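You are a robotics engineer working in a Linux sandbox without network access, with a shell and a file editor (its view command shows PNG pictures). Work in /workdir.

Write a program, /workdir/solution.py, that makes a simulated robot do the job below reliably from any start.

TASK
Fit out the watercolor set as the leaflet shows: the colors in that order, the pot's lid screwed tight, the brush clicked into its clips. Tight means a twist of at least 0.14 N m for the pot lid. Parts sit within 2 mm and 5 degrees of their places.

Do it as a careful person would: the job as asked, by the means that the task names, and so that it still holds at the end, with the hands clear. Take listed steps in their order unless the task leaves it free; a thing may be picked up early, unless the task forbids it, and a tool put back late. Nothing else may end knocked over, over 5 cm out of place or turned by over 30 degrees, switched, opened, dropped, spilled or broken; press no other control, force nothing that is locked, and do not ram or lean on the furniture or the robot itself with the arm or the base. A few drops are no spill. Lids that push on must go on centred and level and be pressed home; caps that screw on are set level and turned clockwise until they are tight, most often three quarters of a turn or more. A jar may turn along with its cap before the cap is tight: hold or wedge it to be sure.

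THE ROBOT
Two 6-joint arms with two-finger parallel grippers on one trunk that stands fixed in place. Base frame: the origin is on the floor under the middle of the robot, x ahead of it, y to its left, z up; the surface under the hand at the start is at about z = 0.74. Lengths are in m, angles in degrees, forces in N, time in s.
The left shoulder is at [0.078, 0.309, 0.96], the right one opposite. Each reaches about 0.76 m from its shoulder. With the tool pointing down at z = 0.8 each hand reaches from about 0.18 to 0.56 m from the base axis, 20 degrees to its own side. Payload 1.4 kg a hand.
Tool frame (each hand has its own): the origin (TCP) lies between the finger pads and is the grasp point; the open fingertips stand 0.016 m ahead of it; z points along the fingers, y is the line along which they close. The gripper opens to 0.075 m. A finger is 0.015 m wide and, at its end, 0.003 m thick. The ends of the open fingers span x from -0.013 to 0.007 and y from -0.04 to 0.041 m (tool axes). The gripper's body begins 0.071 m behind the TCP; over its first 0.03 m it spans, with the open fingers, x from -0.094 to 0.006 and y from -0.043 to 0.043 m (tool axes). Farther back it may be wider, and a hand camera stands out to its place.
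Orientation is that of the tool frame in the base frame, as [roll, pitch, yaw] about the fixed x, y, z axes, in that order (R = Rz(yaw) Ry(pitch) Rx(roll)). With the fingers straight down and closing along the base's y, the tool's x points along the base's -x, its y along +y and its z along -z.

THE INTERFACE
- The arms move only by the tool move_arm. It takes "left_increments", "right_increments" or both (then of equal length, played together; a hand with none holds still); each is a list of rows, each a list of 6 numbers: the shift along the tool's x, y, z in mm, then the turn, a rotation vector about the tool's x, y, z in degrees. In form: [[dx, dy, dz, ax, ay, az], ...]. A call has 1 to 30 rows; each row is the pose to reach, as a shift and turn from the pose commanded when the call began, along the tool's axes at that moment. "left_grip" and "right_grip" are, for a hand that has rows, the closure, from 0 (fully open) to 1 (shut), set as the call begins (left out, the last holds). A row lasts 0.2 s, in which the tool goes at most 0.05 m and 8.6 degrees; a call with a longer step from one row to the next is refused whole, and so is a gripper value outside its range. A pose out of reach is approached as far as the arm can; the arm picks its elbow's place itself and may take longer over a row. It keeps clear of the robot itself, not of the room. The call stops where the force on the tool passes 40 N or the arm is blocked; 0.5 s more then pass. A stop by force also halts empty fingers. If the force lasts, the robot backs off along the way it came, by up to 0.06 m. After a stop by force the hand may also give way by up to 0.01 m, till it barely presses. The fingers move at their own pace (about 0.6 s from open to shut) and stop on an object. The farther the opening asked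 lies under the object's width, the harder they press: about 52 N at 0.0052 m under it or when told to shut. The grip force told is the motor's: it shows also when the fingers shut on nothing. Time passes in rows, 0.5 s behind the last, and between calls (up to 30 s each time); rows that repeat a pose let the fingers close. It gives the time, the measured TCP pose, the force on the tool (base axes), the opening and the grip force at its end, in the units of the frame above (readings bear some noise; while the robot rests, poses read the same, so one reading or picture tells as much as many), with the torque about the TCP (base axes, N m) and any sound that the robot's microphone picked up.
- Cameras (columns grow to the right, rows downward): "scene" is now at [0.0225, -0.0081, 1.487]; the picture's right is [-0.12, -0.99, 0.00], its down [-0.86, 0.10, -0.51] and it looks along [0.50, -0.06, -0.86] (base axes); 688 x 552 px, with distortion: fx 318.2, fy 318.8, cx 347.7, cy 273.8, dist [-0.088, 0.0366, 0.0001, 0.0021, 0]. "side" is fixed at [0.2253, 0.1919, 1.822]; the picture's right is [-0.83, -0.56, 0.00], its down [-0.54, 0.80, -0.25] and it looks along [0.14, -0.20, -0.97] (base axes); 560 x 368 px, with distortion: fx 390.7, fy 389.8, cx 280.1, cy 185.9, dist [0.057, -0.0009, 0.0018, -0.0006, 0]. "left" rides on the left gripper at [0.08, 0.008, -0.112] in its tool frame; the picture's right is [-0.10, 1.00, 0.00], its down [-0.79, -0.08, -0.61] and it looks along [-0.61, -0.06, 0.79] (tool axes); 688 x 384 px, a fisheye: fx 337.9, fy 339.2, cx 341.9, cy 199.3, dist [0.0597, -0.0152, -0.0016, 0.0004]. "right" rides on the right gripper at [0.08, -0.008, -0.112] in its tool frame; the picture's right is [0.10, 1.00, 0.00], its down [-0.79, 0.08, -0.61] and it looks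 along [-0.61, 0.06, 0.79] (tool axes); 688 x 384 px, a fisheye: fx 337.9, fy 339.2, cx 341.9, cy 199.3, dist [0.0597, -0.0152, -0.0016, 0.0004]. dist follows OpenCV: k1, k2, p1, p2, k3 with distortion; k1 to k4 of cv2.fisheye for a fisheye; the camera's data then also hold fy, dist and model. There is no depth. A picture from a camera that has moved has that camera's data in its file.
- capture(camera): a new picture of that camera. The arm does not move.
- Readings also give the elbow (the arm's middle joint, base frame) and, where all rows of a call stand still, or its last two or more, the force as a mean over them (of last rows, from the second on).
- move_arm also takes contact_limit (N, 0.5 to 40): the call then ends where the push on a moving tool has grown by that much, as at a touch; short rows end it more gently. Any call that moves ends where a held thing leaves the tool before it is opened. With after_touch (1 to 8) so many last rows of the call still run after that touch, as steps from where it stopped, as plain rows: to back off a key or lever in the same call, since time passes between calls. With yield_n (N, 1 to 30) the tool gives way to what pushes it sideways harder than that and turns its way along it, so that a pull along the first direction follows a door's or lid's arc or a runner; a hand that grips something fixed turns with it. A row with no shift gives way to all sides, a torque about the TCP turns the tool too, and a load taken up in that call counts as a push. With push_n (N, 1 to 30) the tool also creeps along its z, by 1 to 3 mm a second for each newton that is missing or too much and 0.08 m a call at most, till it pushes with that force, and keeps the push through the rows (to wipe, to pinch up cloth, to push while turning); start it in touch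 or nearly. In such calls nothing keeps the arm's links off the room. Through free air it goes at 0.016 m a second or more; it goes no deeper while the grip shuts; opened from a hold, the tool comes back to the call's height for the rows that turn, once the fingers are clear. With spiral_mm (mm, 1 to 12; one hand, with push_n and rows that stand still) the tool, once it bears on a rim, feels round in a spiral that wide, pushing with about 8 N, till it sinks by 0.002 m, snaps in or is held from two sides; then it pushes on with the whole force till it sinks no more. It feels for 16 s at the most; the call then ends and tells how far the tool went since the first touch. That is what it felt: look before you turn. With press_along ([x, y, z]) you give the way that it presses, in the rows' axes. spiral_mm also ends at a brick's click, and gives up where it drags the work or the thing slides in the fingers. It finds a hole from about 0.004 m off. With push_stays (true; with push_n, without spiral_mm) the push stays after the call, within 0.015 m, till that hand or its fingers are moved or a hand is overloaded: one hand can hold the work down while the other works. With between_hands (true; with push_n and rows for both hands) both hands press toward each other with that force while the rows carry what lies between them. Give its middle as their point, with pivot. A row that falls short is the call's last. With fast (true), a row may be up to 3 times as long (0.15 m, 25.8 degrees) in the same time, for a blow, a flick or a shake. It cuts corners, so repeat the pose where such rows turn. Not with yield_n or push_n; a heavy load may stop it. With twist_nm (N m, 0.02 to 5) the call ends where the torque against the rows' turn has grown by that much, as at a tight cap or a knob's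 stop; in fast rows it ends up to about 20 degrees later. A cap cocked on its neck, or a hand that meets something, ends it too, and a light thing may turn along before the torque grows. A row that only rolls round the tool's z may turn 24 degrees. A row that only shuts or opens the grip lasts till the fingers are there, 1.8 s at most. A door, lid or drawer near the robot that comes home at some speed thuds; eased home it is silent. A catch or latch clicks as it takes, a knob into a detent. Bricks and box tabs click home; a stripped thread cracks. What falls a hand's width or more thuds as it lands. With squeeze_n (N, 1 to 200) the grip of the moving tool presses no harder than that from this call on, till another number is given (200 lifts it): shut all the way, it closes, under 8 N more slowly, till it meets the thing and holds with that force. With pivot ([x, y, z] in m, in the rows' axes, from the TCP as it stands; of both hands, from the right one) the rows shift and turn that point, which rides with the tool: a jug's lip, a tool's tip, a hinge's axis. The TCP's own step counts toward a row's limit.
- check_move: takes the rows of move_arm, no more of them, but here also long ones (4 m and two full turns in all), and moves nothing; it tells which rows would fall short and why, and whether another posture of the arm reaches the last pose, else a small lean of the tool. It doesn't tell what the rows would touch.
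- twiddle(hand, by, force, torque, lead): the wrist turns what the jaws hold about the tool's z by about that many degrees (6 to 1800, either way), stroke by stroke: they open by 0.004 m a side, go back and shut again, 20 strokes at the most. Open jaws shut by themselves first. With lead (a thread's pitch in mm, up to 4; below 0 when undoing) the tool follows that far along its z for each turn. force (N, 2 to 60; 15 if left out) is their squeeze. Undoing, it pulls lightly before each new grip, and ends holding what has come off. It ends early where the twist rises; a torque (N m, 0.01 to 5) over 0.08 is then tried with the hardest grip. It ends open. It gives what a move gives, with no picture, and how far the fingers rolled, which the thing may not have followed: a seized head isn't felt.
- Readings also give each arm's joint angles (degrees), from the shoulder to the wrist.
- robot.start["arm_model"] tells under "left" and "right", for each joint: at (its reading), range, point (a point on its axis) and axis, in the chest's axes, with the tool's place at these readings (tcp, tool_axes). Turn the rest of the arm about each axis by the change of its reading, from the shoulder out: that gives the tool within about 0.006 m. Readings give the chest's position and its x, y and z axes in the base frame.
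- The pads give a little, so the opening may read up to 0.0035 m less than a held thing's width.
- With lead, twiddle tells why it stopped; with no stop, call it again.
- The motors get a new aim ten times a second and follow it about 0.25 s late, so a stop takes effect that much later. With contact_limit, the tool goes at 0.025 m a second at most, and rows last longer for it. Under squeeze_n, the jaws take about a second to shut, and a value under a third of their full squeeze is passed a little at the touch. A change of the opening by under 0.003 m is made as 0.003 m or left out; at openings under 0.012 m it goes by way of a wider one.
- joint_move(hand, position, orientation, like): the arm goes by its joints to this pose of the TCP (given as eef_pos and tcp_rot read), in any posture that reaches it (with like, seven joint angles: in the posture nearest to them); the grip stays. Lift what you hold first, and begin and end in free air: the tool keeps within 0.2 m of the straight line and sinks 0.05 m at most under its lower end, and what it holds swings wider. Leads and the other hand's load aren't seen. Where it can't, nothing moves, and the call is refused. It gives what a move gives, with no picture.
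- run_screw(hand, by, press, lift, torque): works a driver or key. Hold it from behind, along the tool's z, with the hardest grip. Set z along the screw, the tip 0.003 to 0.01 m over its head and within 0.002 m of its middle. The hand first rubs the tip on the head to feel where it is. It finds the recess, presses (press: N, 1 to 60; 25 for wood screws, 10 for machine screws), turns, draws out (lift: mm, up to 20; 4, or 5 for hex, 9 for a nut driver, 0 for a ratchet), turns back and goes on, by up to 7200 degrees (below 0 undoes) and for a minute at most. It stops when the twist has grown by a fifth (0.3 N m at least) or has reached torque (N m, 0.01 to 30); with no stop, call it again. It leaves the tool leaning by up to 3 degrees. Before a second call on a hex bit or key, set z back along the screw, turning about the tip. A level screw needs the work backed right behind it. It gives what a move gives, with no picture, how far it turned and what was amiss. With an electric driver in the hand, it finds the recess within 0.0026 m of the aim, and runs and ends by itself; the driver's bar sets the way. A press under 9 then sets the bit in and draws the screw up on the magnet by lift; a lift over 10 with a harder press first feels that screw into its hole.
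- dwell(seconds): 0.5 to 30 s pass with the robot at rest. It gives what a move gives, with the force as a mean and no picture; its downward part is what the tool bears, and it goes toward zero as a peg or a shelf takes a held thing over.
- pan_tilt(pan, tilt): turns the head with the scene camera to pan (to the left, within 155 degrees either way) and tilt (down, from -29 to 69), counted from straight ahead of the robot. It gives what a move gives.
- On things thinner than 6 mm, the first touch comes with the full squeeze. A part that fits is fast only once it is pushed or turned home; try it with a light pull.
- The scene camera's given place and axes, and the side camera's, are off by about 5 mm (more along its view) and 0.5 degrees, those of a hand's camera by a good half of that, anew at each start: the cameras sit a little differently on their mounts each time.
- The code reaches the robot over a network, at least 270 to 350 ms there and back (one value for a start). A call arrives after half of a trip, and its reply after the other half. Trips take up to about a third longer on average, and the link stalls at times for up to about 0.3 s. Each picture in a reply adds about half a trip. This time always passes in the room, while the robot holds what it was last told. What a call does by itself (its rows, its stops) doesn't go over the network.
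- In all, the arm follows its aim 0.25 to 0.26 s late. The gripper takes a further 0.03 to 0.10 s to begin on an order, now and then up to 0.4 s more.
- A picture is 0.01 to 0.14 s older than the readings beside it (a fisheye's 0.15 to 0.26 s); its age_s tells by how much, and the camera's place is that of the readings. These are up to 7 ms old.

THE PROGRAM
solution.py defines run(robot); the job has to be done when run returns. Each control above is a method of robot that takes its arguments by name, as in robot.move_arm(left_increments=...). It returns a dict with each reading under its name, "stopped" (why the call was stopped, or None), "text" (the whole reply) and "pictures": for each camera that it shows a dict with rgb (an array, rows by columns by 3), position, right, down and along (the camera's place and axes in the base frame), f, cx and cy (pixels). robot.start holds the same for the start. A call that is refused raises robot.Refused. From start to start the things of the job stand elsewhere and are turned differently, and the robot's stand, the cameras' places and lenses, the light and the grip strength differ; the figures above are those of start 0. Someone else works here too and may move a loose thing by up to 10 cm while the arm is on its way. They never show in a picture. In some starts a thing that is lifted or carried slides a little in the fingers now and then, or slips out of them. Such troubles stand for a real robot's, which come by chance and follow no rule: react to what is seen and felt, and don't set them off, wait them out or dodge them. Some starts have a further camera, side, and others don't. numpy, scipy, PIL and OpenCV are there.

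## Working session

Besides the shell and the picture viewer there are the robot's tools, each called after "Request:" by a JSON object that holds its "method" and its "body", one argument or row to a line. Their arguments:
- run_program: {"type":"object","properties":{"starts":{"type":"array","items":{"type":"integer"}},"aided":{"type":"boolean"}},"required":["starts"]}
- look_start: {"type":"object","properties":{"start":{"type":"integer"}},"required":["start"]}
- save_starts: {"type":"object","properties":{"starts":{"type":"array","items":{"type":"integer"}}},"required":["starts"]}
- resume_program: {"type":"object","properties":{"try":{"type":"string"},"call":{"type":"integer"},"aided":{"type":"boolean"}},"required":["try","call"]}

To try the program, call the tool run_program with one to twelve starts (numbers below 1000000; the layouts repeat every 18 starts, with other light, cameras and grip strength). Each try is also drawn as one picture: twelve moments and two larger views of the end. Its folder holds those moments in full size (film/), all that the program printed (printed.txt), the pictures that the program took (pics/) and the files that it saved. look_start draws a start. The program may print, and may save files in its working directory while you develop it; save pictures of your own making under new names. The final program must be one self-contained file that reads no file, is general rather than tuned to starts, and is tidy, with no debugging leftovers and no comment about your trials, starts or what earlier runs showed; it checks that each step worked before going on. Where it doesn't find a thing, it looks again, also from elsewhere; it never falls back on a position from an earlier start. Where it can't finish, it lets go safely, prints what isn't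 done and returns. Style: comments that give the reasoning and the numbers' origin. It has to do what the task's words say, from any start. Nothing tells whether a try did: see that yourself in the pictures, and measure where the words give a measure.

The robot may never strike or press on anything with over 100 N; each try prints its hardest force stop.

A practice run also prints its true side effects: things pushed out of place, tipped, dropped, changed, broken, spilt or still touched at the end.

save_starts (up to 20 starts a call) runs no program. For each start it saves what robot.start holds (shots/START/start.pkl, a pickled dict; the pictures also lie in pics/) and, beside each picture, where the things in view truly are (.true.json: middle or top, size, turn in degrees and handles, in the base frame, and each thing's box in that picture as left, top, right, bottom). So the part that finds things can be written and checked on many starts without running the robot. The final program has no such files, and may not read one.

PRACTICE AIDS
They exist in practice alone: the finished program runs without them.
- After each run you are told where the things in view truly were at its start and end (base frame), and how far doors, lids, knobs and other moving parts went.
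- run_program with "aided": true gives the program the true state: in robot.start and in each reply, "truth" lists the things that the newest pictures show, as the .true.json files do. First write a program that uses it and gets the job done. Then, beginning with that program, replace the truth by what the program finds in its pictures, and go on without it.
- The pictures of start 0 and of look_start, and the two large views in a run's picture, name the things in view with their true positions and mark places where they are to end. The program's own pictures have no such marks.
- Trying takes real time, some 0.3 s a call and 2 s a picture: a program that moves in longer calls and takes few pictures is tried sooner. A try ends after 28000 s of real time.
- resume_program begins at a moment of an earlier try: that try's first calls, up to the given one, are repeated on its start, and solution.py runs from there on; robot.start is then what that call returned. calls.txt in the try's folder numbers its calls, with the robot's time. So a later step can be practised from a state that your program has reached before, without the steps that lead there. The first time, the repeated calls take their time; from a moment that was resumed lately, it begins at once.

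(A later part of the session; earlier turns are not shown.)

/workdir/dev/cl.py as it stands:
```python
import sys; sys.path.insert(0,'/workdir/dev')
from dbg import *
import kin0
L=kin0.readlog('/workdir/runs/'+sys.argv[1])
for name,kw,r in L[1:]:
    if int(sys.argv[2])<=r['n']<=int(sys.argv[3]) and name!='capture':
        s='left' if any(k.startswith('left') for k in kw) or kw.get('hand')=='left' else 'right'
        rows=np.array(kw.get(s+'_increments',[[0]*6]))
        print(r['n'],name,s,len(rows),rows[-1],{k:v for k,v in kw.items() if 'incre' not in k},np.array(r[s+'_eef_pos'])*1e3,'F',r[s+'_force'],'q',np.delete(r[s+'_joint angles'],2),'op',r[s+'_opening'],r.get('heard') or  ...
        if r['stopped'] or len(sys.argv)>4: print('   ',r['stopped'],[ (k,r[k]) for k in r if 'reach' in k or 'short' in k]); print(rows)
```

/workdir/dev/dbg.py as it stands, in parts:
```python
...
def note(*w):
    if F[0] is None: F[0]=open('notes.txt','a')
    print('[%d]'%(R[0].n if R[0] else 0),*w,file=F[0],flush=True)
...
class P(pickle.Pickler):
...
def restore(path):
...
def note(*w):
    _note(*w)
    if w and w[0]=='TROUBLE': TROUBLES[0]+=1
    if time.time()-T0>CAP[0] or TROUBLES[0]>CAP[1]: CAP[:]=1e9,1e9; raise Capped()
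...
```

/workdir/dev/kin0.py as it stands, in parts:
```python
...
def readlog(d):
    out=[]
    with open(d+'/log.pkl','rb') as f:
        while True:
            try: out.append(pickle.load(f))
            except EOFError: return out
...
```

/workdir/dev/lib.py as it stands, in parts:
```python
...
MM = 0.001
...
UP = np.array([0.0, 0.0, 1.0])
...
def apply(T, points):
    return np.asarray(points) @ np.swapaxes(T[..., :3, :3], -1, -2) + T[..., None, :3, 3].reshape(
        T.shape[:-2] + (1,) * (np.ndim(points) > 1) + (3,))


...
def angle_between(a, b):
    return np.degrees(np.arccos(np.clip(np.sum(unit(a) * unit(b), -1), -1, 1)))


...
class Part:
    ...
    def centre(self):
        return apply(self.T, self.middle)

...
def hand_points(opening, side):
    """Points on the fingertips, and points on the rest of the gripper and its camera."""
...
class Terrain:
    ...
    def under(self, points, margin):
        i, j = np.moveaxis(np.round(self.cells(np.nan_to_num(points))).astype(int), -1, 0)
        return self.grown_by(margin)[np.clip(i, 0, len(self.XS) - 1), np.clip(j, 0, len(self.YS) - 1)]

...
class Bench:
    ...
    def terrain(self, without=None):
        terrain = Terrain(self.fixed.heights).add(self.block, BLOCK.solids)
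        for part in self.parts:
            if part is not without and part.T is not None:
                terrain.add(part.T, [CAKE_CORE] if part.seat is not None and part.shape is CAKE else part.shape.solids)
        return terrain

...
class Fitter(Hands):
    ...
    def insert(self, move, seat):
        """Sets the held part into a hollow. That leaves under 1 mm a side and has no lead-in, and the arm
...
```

View /workdir/tmp/a.png

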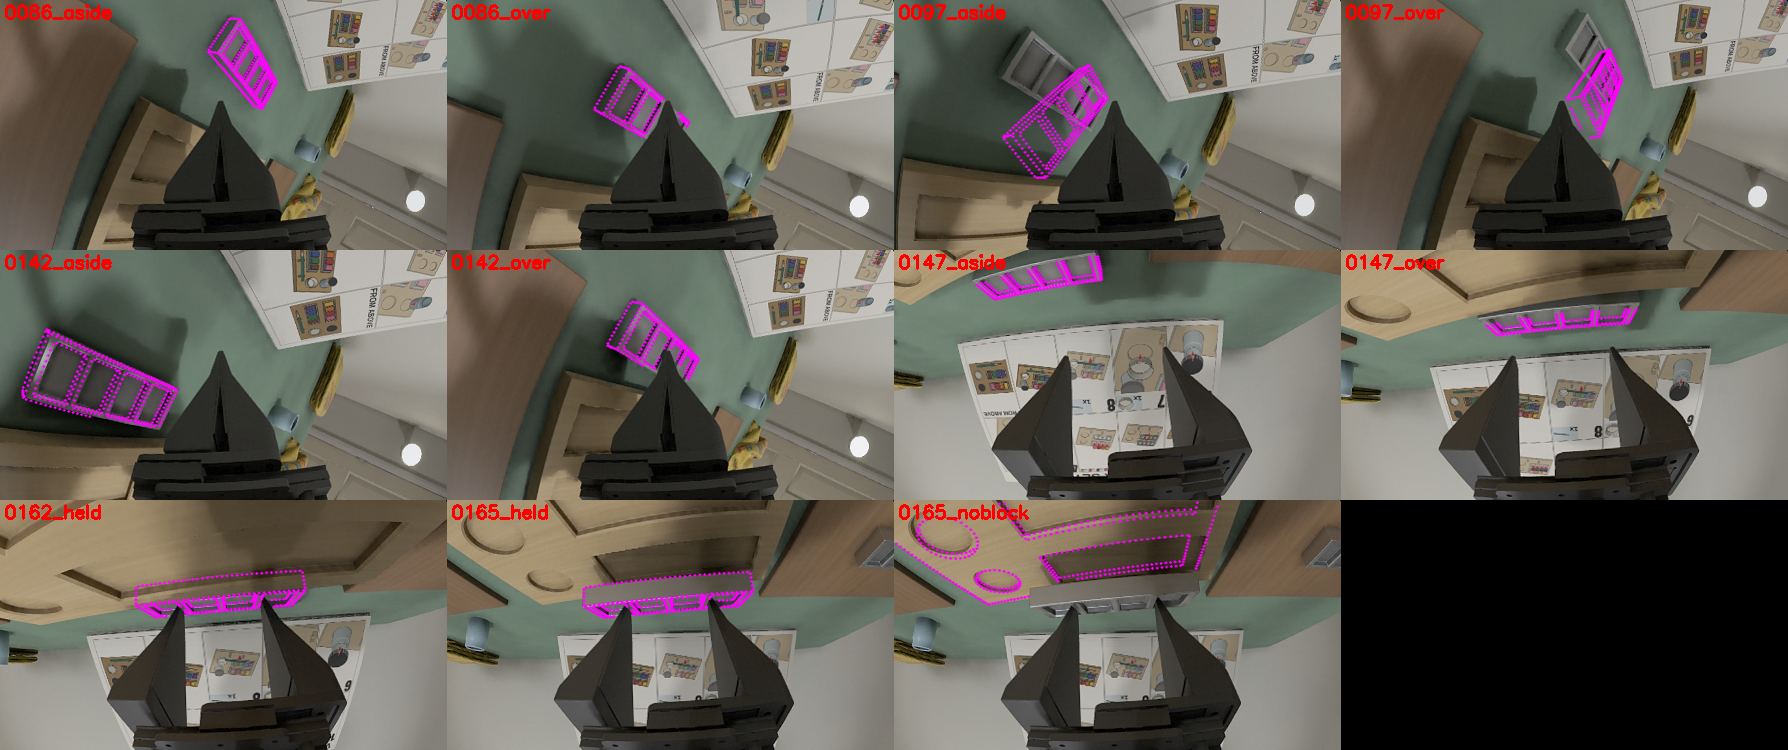

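View /workdir/tmp/b.png

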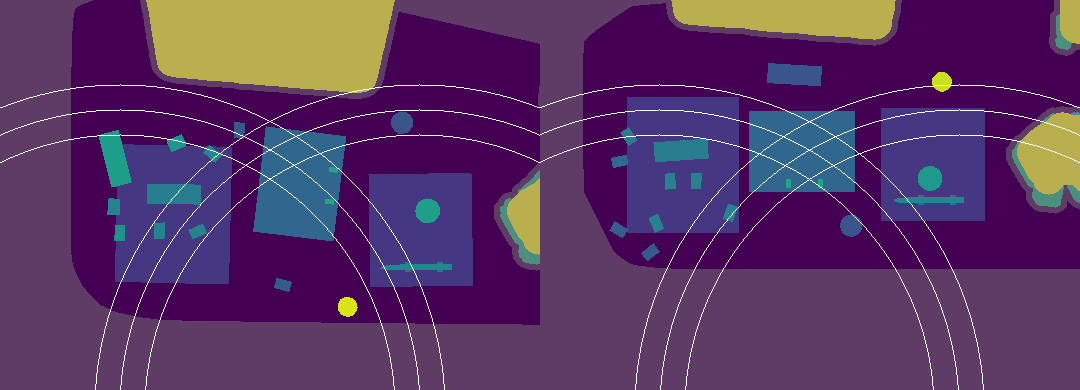

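```bash
cd /workdir && cat > dev/tb.py <<'E'
import sys; sys.path.insert(0,'/workdir/dev')
import kin0,numpy as np
L=kin0.readlog('/workdir/runs/'+sys.argv[1]); last={}
for name,kw,r in L[1:]:
    if int(sys.argv[2])<=r['n']<=int(sys.argv[3]) and name=='capture' and r.get('truth'):
        for t in r['truth']:
            if any(k in t['name'] for k in sys.argv[4].split(',')) and 'board' not in t['name']:
                s='%s(%d,%d,%d|y%.0f t%d)'%(t['name'][-5:],*np.round(np.array(t['centre'])*1e3),t['yaw'],t['tilt'])
                if s not in last: print(r['n'],s); last[s]=1
E
python dev/tb.py 028_start85 80 175 block,rack; python dev/cl.py 028_start85 134 164 | cut -c1-200
```

```text
81 block(574,15,755|y-90 t0)
81  rack(578,258,754|y94 t0)
81  rack(728,30,746|y86 t0)
95 block(564,16,755|y-87 t0)
95  rack(727,31,746|y87 t0)
118 block(559,17,755|y-85 t0)
118  rack(725,31,746|y87 t0)
140  rack(675,49,746|y89 t0)
156  rack(675,50,746|y89 t0)
162  rack(675,51,746|y89 t0)
165  rack(609,51,780|y90 t10)
170  rack(216,496,956|y140 t43)
135 move_arm left 10 [ -8.5 -13.8  15.2  -0.5   0.5   0.8] {} [719.2  56.7 781.5] F [-3.0, 2.2, 0.7] q [  20.6   75.6   48.9    6.8   77.  -103.3] op 0.0 
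136 move_arm left 5 [ -5.  -42.1   6.    4.9  -1.4  -2.1] {} [720.8  57.7 778.2] F [5.9, -0.9, 2.8] q [  20.5   75.5   51.8    1.7   77.  -103.2] op 0.0 
137 move_arm left 12 [-19.4 -45.1 -53.5  -0.3   0.1   0.1] {} [653.7  84.  776.2] F [4.7, -2.4, 1.5] q [  20.4   59.7   85.7  -15.5   77.  -103.2] op 0.0 
138 move_arm left 10 [  8.8  64.6 -33.   -6.4   1.6   1.4] {} [655.6  85.  806.3] F [2.3, -1.2, -1.1] q [  20.2   55.6   85.8  -11.9   76.7 -103.2] op 0.0 
139 move_arm left 19 [-33.4  51.9  84.7   0.4  -0.3  -0.1] {'left_grip': 1.0} [714.6   2.6 811.5] F [1.5, -0.3, 0.5] q [ 25.7  77.3  40.   11.2  80.8 -99.3] op 0.0 
141 move_arm left 16 [ 33.1 -45.1 -83.2  -1.7   0.2   1.1] {'left_grip': 1.0} [656.5  83.  805.6] F [4.2, -2.4, -2.0] q [  20.3   55.9   85.   -11.2   76.8 -102.9] op 0.0 
143 move_arm left 11 [ 17.4 -16.9  -4.2  -0.5  16.6 -63.5] {'left_grip': 0.12799999999999978} [662.1 106.5 816.5] F [-8.0, 4.3, 1.2] q [ 20.9  58.   68.7   5.3  91.9 -39.7] op 0.0653 
144 move_arm left 10 [-25.9  16.6 -18.9 -12.3   4.5 -53.3] {'left_grip': 0.12799999999999978} [666.3 101.  849.9] F [-0.9, 0.8, -0.1] q [ 21.   59.7  54.9  19.2 104.6  14.3] op 0.0653 
146 move_arm left 10 [ 36.8 -60.9  32.8   0.3  -0.1  -0.3] {'left_grip': 0.12799999999999978} [666.9  38.  803. ] F [2.1, -0.6, 0.7] q [ 26.7  72.6  40.3  21.6 108.4  18.8] op 0.0653 
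148 move_arm left 10 [18.9 -0.  21.2 -0.3 -0.4 -0.6] {} [667.3  38.8 776.3] F [-4.4, 3.0, 1.4] q [ 26.7  75.1  41.4  18.1 108.6  18.9] op 0.0653 
149 move_arm left 10 [ 9.7  2.1  3.5 -0.4  1.1  0.4] {} [667.2  38.7 775.9] F [-0.3, -0.1, 1.6] q [ 26.8  75.5  40.7  18.7 109.   19.2] op 0.0653 
150 move_arm left 1 [-12.9  -0.8  -7.6   0.4  -0.9  -0.2] {} [669.2  41.  781. ] F [2.6, -2.5, 0.7] q [ 26.5  75.3  39.9  19.5 108.9  19.2] op 0.0653 
151 move_arm left 1 [-0.  0.  0.  0. -0. -0.] {'squeeze_n': 30, 'left_grip': 1.0} [671.   39.6 782.6] F [7.2, -3.7, 0.0] q [ 26.6  75.3  39.9  18.8 109.2  19.2] op 0.0403 
152 move_arm left 1 [-7.5  0.8 -1.7 -0.1 -0.8 -0.4] {} [669.1  39.  779.6] F [-7.7, 5.1, -0.1] q [ 26.8  75.5  40.1  19.  109.2  19.1] op 0.0102 
153 move_arm left 1 [-0.  0. -0.  0. -0. -0.] {'left_grip': 0.12799999999999978} [672.8  39.  784.1] F [0.4, 0.0, 0.2] q [ 26.7  75.4  39.7  18.5 109.4  19.1] op 0.0659 
154 move_arm left 11 [-38.2  -3.5 -26.4   0.6  -1.8  -0.7] {} [674.2  39.6 809.8] F [2.9, -0.8, -1.6] q [ 26.6  73.1  38.8  21.3 109.4  19.1] op 0.0659 
155 move_arm left 11 [-29.3  63.9 -28.9  -0.1   1.2   1.1] {'left_grip': 0.12799999999999978} [669.1 101.8 851.3] F [6.0, -2.6, -0.4] q [ 20.9  60.3  53.6  19.8 105.   14.6] op 0.0659 
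157 move_arm left 12 [ 67.2 -61.4  47.4  -0.9   2.5   0.3] {'left_grip': 0.12799999999999978} [665.7  40.9 790.5] F [-5.6, 3.1, 0.3] q [ 26.6  74.3  39.3  22.1 108.8  19. ] op 0.0659 
159 move_arm left 8 [19.6  0.2 17.8  0.1 -0.2 -0.2] {} [667.3  39.4 775.7] F [-1.4, 1.0, 2.6] q [ 26.7  75.3  41.2  18.2 108.8  19. ] op 0.0659 
160 move_arm left 1 [-14.4  -0.4  -8.    0.6  -1.   -0.1] {} [667.4  39.9 777.6] F [5.7, -2.0, -1.1] q [ 26.7  75.1  41.1  18.6 108.8  19. ] op 0.0659 
161 move_arm left 1 [ 0.  0.  0. -0.  0.  0.] {'squeeze_n': 30, 'left_grip': 1.0} [667.9  40.4 777.6] F [6.9, -3.7, -0.2] q [ 26.6  75.2  41.1  18.6 108.7  19. ] op 0.0544 
163 move_arm left 8 [-29.   -2.6 -20.6   0.5  -1.5  -0.5] {} [662.8  43.4 781.7] F [-0.9, 0.0, -2.9] q [ 26.6  74.4  40.7  21.4 108.7  18.9] op 0.0544 
164 move_arm left 12 [ 22.9  -6.7 -60.4   1.9   8.9  -2.6] {} [604.5  39.8 810.3] F [6.1, -2.8, -1.2] q [ 27.9  60.9  56.7  26.7 104.9  24.5] op 0.0544 
```

```bash
cd /workdir && python dev/cl.py 028_start85 84 96 | cut -c1-200; cat > dev/z3.py <<'E'
import sys,glob; sys.path.insert(0,'/workdir/dev')
from dbg import *
import kin0
job=restore('/workdir/runs/028_start85/ck_0081.pkl'); arm=job.arms[0]; part=max(job.racks,key=lambda p:p.centre[0]); t=job.terrain(part)
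tips,body=hand_points(0,arm.side)
for name,kw,r in kin0.readlog('/workdir/runs/028_start85')[1:]:
    if name=='move_arm' and (85<=r['n']<=93 or 134<r['n']<138):
        arm.note(r); H=arm.hand; P=apply(H,body); c=P[:,2]-t.under(P,4*MM); i=c.argmin()
        print(r['n'],'lean %.0f'%angle_between(H[:3,2],-UP),'tip',apply(H,tips)[apply(H,tips)[:,2].argmin()]*1e3,'clear %.0f'%(c[i]*1e3),body[i]*1e3,P[i]*1e3, 'x',H[:3,0])
print(job.block[:3,3]*1e3,part.centre*1e3)
E
python dev/z3.py; ls runs/028_start85/film
```

```text
85 move_arm left 12 [21.9 34.8 49.2  0.4 -0.1 -0.1] {'left_grip': 1.0} [725.4  57.9 809.2] F [-6.4, 2.5, 1.0] q [  20.2   73.6   47.    10.1   76.6 -103.9] op 0.0 
87 move_arm left 10 [ -1.1 -14.1  15.2  -0.8   1.   -0.3] {} [724.7  54.2 787.6] F [-5.0, 3.0, 2.0] q [  20.7   76.7   45.7    8.4   77.3 -103.6] op 0.0 
88 move_arm left 9 [-2.6  1.2  1.1 -0.5 -0.9 -0.1] {} [725.3  52.3 787.5] F [-1.2, 0.3, 1.9] q [  20.7   76.8   46.1    7.3   76.9 -103.4] op 0.0 
89 move_arm left 10 [-0.5 -2.  -0.1  0.5 -0.1 -0.1] {} [723.9  52.2 786.7] F [-7.0, 2.3, 2.6] q [  20.8   76.8   45.7    8.4   76.8 -103.3] op 0.0 
90 move_arm left 10 [ 3.2  2.  -1.  -0.2  1.1  1. ] {} [724.6  53.5 786.7] F [-5.3, 2.1, 2.0] q [  20.7   76.8   45.9    8.    77.1 -103.8] op 0.0 
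91 move_arm left 9 [ -6.9 -45.6   7.    5.4  -1.6  -2.8] {} [725.2  55.2 778.2] F [5.4, -2.3, 2.1] q [  20.5   77.4   47.4    4.9   77.  -103.6] op 0.0 
92 move_arm left 13 [-19.6 -45.1 -53.6  -0.3   0.1   0.1] {} [656.2  82.5 772.7] F [5.1, -2.1, 0.2] q [  20.4   60.7   84.1  -14.6   77.  -103.5] op 0.0 
93 move_arm left 9 [  2.9  60.5 -28.3  -5.7   1.    1.6] {} [657.1  82.2 799.6] F [3.8, -2.0, -0.9] q [  20.4   57.    84.1  -10.7   76.9 -103.3] op 0.0 
94 move_arm left 15 [-10.2  59.1  60.2   1.2   0.2  -0.3] {'left_grip': 1.0} [716.5  20.7 826.2] F [-6.3, 3.4, 0.2] q [  24.    73.9   42.6   13.4   79.4 -100.7] op 0.0 
96 move_arm left 16 [ 14.8 -55.3 -57.1  -2.6   0.2   1.3] {'left_grip': 1.0} [658.5  80.1 796.3] F [4.6, -1.9, -1.5] q [  20.5   57.8   83.4  -10.9   76.8 -103.5] op 0.0 
85 lean 47 tip [733.4  57.6 781.4] clear 44 [-94. -56. -71.] [599.   53.3 800.5] x [0.6 0.8 0. ]
87 lean 47 tip [732.6  53.9 759.7] clear 22 [-94. -56. -71.] [598.3  49.1 779. ] x [0.6 0.8 0. ]
88 lean 48 tip [733.5  52.2 759.7] clear 21 [-94. -56. -71.] [599.   47.9 777.9] x [0.6 0.8 0. ]
89 lean 47 tip [739.1  60.7 758.9] clear 22 [-10.7 -56.  -71. ] [651.3 111.7 778.6] x [ 0.6  0.8 -0. ]
90 lean 47 tip [732.4  52.9 758.7] clear 21 [-94. -56. -71.] [598.   48.8 777.7] x [0.6 0.8 0. ]
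91 lean 48 tip [732.7  52.6 750.3] clear 11 [-94. -56. -71.] [598.   48.5 767.4] x [0.6 0.8 0. ]
92 lean 48 tip [663.1  78.3 744.4] clear 6 [-94. -56. -71.] [528.6  74.  763. ] x [0.6 0.8 0. ]
93 lean 48 tip [664.   77.8 771.4] clear 34 [-94. -56. -71.] [529.7  73.2 790.6] x [0.6 0.8 0. ]
135 lean 47 tip [733.8  64.2 753.7] clear 18 [-10.7 -56.  -71. ] [645.9 114.6 774.5] x [ 0.6  0.8 -0. ]
136 lean 49 tip [728.4  54.8 750. ] clear 10 [-94. -56. -71.] [593.7  50.1 766.2] x [0.6 0.8 0. ]
137 lean 48 tip [660.8  79.6 747.9] clear 9 [-94. -56. -71.] [526.2  74.7 766. ] x [0.6 0.8 0. ]
[576.1  14.2 740. ] [729.6  30.1 746.5]
00_0s.png
01_41s.png
02_69s.png
03_112s.png
04_168s.png
05_250s.png
06_323s.png
07_434s.png
08_605s.png
09_788s.png
10_877s.png
11_988s.png
```

```bash
cd /workdir && for d in runs/02[5-8]_start*; do if grep -q "PLAN rack.* w 53" $d/notes.txt 2>/dev/null; then echo == $d; awk '/PLAN rack.* w 53/{f=1} /MARK/{f=0} f' $d/notes.txt | grep -v "settle\|sight\|costs\|locate\|inspect\|TRUE\|JUDGE" | cut -c1-130 | head -16; fi; done
```

```text
== runs/027_start37
[93] PLAN rack right w 53 lean 49 49 cost 11.1 last
[97] TROUBLE the rack lies otherwise than was thought
[101] drag right [ -7.8 -29.    0. ] [ 20.9  75.9  45.2  14.8 102.   91.3]
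[103] pressed [ 0.6  2.3 -0.9] [6.2, 3.7, 2.7]
[104] pulled [ -6.4 -14.2  -1.9] [5.1, 4.5, 1.3]
[106] PLAN rack right w 53 lean 49 49 cost 11.6 last
[110] TROUBLE the rack lies otherwise than was thought
[115] drag right [ 0. 30.  0.] [ 19.4  72.7  51.5  11.8 102.   91.2]
[118] pressed [-1.6 -0.5 -2.4] [-2.3, -1.4, 3.8]
[119] pulled [ 4.2 19.2 -2.1] [-5.1, -3.0, 4.4]
[125] TROUBLE the rack lies otherwise than was thought
[133] drag left [-12.9  48.3   0. ] [ 28.8  86.   30.9   9.5  74.7 -88. ]
[136] pressed [ 1.  -1.8 -1.1] [5.1, -2.6, 2.0]
[137] pulled [-13.8  34.3  -1.8] [4.6, -4.0, 2.2]
[148] drag right [ 18.1 -67.6   0. ] [22.4 78.9 39.  19.6 93.5 97.6]
[153] pressed [ 0.6 -0.5 -2.7] [-1.8, -0.4, 3.4]
== runs/027_start41
[126] PLAN rack left w 53 lean 41 41 cost 6.9 [365. 225. 748.]
[136] closed 54.3 of 53 [-3.1 -0.  -2.3  0.1 -0.5 -0.5]
[137] in hand 0.60 0.47 [-1.3 -0.2  0.5 -0.2  0.1  0.2]
[137] bite off -3.3 [-0.4  0.1  3.3]
[142] in hand 0.65 0.56 [-0.  -0.2  0.1  0.1  0.   0.3]
[146] PLAN rack left w 38 lean 0 0 cost 0.2 last
[154] closed 37.8 of 38 [-1.1  1.3 -0.6 -0.2  0.  -0. ]
[155] in hand 0.66 0.58 [-0.3  0.3 -0.7  0.2  0.3  0.1]
[155] bite off 0.1 [ 0.1 -0.9 -0.1]
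[156] insert (-1, -1) 1
[158] in hand 0.71 0.64 [ 0.1 -0.1  0.4 -0.  -0.9  0. ]
[160] level [ 1.3  0.1  1.7 -0.5  0.2  0. ] [3.7, -1.3, 0.5]
[161] in hand 0.71 0.66 [ 0.1 -0.1 -0.1 -0.  -0.3  0. ]
[161] set [-0.6 -0.   1.2]
== runs/027_start46
[88] PLAN rack left w 53 lean 30 30 cost 6.6 last
[97] closed 54.5 of 53 [-0.7 -1.1 -2.4  0.3 -0.   0.2]
[98] in hand 0.71 0.56 [ 1.1 -0.1 -1.2 -0.2 -1.2  0.1]
[98] bite off -1.8 [0.6 0.4 1.8]
[99] insert (1, -1) 1
[101] in hand 0.67 0.50 [-0.2 -0.  -0.1 -0.   0.   0.4]
[103] level [ 0.7 -0.6  1.5  0.2  0.5  0.1] [-7.4, 3.5, 1.3]
[104] in hand 0.55 0.42 [-1.3  0.2  1.  -0.2  2.7 -0.5]
[104] set [0.1 0.9 1.8]
== runs/027_start47
[81] PLAN rack left w 53 lean 0 0 cost 3.1 last
[89] closed 54.5 of 53 [-0.4 -1.3 -2.   0.3  0.  -0.2]
[90] in hand 0.67 0.64 [-0.3 -0.2 -0.7 -0.6 -0.2 -0. ]
[90] bite off -1.3 [ 0.1 -0.   1.3]
[91] insert (1, 1) 1
[94] in hand 0.74 0.64 [ 0.2  0.   0.4  0.3 -0.7  0.2]
[96] level [ 0.9  0.8  1.3 -0.6  0.4 -0.2] [3.9, -2.2, 1.6]
[97] in hand 0.79 0.72 [ 0.3  0.1 -0.4 -0.1  0.2 -0.1]
[97] set [ 0.3 -0.1  1.3]
== runs/027_start49
[94] PLAN rack left w 53 lean 45 45 cost 9.9 last
[99] TROUBLE the rack lies otherwise than was thought
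[104] drag left [-21.2  21.2   0. ] [ 23.4  77.8  40.   21.   87.3 -95.1]
[106] pressed [ 2.3 -0.5  3.6] [-1.4, -0.4, 4.5]
[107] pulled [-14.9   9.    2.9] [4.9, -3.4, 2.5]
[109] PLAN rack left w 53 lean 45 45 cost 9.2 last
[114] TROUBLE the rack lies otherwise than was thought
[114] PLAN rack left w 53 lean 49 49 cost 13.6 last
[123] closed 54.3 of 53 [-1.9  0.8 -0.6 -0.2 -0.3 -0.1]
[124] in hand 0.52 0.45 [-1.1  0.3  0.5 -0.1  0.5 -0.3]
[124] bite off -1.4 [-0.1 -0.3  1.4]
[125] insert (1, 1) 1
[127] in hand 0.70 0.60 [ 2.3 -0.3 -2.3  0.1 -0.3  0.3]
[127] TROUBLE the block doesn't show where it was
[132] block 0.81 [569.3  14.3 740. ] -90.22576084670987
[135] in hand 0.61 0.45 [ 1.3  0.2  1.4  0.2 -1.9  0.1]
== runs/027_start50
[85] PLAN rack left w 53 lean 36 36 cost 5.9 [290. -50. 740.]
[93] closed 54.4 of 53 [-1.4 -0.  -1.6 -0.1 -0.1 -0.3]
[94] in hand 0.65 0.52 [-0.3 -0.1 -0.1 -0.7 -0.1  0.5]
[94] bite off -1.8 [ 0.1 -0.   1.8]
[98] in hand 0.70 0.61 [ 1.9 -0.1  1.7 -0.2  0.4 -0.7]
[102] PLAN rack right w 38 lean 8 8 cost 0.4 last
[113] closed 37.7 of 38 [ 1.5 -0.1 -0.  -0.1  0.3  0.4]
[114] in hand 0.76 0.65 [ 0.4 -0.2 -0.7  0.2 -0.2 -0.5]
[114] bite off 0.9 [-1.  -0.3 -0.9]
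[115] insert (-1, -1) 1
[117] in hand 0.65 0.57 [ 0.1  0.2 -0.1  0.   0.   0.2]
[119] level [ 0.9  0.4  2.2 -0.6  0.6 -0. ] [-5.6, -3.4, 0.6]
[120] in hand 0.67 0.59 [ 0.6 -0.1 -1.  -0.  -0.6  0.3]
[120] set [ 0.2 -0.4  3.2]
== runs/027_start52
[79] PLAN rack left w 53 lean 41 41 cost 6.6 [ 340. -125.  740.]
[88] closed 54.2 of 53 [-1.5 -1.8 -0.8  0.2 -0.2  0.2]
[89] in hand 0.62 0.49 [-0.9  0.2  1.3 -0.4 -0.8  0.2]
[89] bite off -1.9 [-1.1 -0.2  1.9]
[93] in hand 0.71 0.63 [ 0.9  0.1 -1.3  0.3  0.2 -0.1]
[97] PLAN rack right w 38 lean 0 0 cost 0.3 last
[108] closed 37.8 of 38 [ 0.9 -0.3 -1.1  0.1 -0.   0.1]
[109] in hand 0.62 0.63 [-0.4  0.  -0.7  0.1 -0.2 -0.1]
[109] bite off -0.4 [ 1.  -0.9  0.4]
[110] insert (1, -1) 1
[113] in hand 0.68 0.66 [ 0.2 -0.  -0.2  0.1  0.2  0. ]
[113] TROUBLE the block doesn't show where it was
[118] block 0.60 [ 600.7 -144.   740. ] -86.1028290154304
[121] in hand 0.66 0.64 [ 0.2 -0.2 -0.5  0.   0.  -0.2]
[125] PLAN rack right w 38 lean 0 0 cost 10.2 [ 440. -100.  740.]
[133] closed 37.8 of 38 [ 0.5 -0.2 -0.1  0.3 -0.1 -0.1]
== runs/028_start55
[93] PLAN rack right w 53 lean 49 49 cost 12.4 last
[106] closed 54.5 of 53 [-4.  -0.8  1.8  0.2 -1.5 -0.5]
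[107] in hand 0.54 0.41 [ 0.3 -0.4  0.1  0.1  0.3  0.1]
[107] bite off -2.4 [3.6 2.4 2.4]
[108] insert (-1, 1) 1
[110] in hand 0.65 0.56 [-0.1 -0.4 -0.  -0.1 -0.3  0.7]
[112] level [ 2.7  3.9  0.3 -0.1 -0.8 -0.2] [2.6, 1.7, 0.5]
[113] in hand 0.60 0.49 [-0.2 -0.2 -0.1  0.2 -0.2  0.1]
[113] set [0.6 2.  0.2] tilt 1
== runs/028_start67
[96] PLAN rack left w 53 lean 41 41 cost 8.6 last
[105] closed 54.5 of 53 [-3.2 -0.2 -0.   0.1 -0.7  0.1]
[106] in hand 0.54 0.47 [-1.8  0.3 -0.5  0.   0.5 -0.2]
[106] bite off -0.7 [ 1.6 -0.4  0.7]
[107] insert (-1, 1) 1
[109] in hand 0.66 0.54 [ 0.5 -0.2  0.2 -0.3 -0.4  0.2]
[111] level [-0.  -0.2 -0.4 -0.9  0.1 -0.4] [3.7, -2.1, -0.6]
[112] in hand 0.63 0.49 [ 0.6 -0.1  0.1 -0.1 -0.7  0.2]
[112] set [ 0.1 -1.  -0.3] tilt 0
== runs/028_start73
[90] PLAN rack right w 53 lean 49 49 cost 11.8 last
[102] closed 54.3 of 53 [-0.9 -0.4 -0.5 -0.  -0.3 -0.1]
[103] in hand 0.61 0.49 [ 0.5 -0.5  0.4  0.4 -0.1  0.2]
[103] bite off -1.7 [-0.1  0.7  1.7]
[104] insert (-1, 1) 1
[105] right stopped: stopped in row 5 (right hand): the held thing left the tool; the commanded pose is now the measured one []
[105] TROUBLE the arm was stopped
[118] PLAN rack right w 53 lean 45 45 cost 11.1 last
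[127] closed 54.3 of 53 [-3.9  0.3  1.6  0.  -1.3 -0.4]
[128] in hand 0.60 0.47 [-0.3 -0.3 -0.  -0.2 -0.1 -0.2]
[128] bite off -1.6 [3.3 1.9 1.6]
[129] insert (-1, 1) 1
[131] in hand 0.66 0.55 [-0.4 -0.5  0.2 -0.1  0.1  0.3]
[133] level [ 3.3  1.5 -0.4 -0.5 -0.6 -0.2] [6.1, 3.8, -0.9]
[134] in hand 0.62 0.47 [ 0.2  0.1 -0.2  0.1 -1.3  0. ]
[134] set [0.4 0.3 0.1] tilt 1
== runs/028_start85
[142] PLAN rack left w 53 lean 45 45 cost 12.0 last
[151] closed 40.3 of 53 [-6.7  0.2 -3.7 -0.2 -0.7 -0.3]
[154] TROUBLE the fingers don't get hold of the rack
[154] PLAN rack left w 53 lean 45 45 cost 14.5 last
[161] closed 54.4 of 53 [-1.3  0.4 -2.6  0.  -0.   0.2]
[162] in hand 0.53 0.43 [ 0.1 -0.1 -0.2  0.1 -1.2 -0.1]
[162] bite off -2.6 [-1.   0.1  2.6]
[163] insert (-1, 1) 1
[165] in hand 0.67 0.57 [-0.7  0.5  0.   0.2  0.2  0.2]
[165] TROUBLE the block doesn't show where it was
[170] block 0.75 [561.4  16.  740. ] -84.49652813031844
[172] left stopped: stopped in row 5 (left hand): the held thing left the tool; the commanded pose is now the measured one []
[172] TROUBLE the arm was stopped
[184] PLAN rack left w 38 lean 7 0 cost 5.5 [415.  25. 740.]
[194] closed 37.8 of 38 [-0.1 -0.7 -1.2  0.2 -0.1 -0.1]
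[195] in hand 0.58 0.54 [ 0.   0.1 -0.  -0.1  0.1 -0.2]
```

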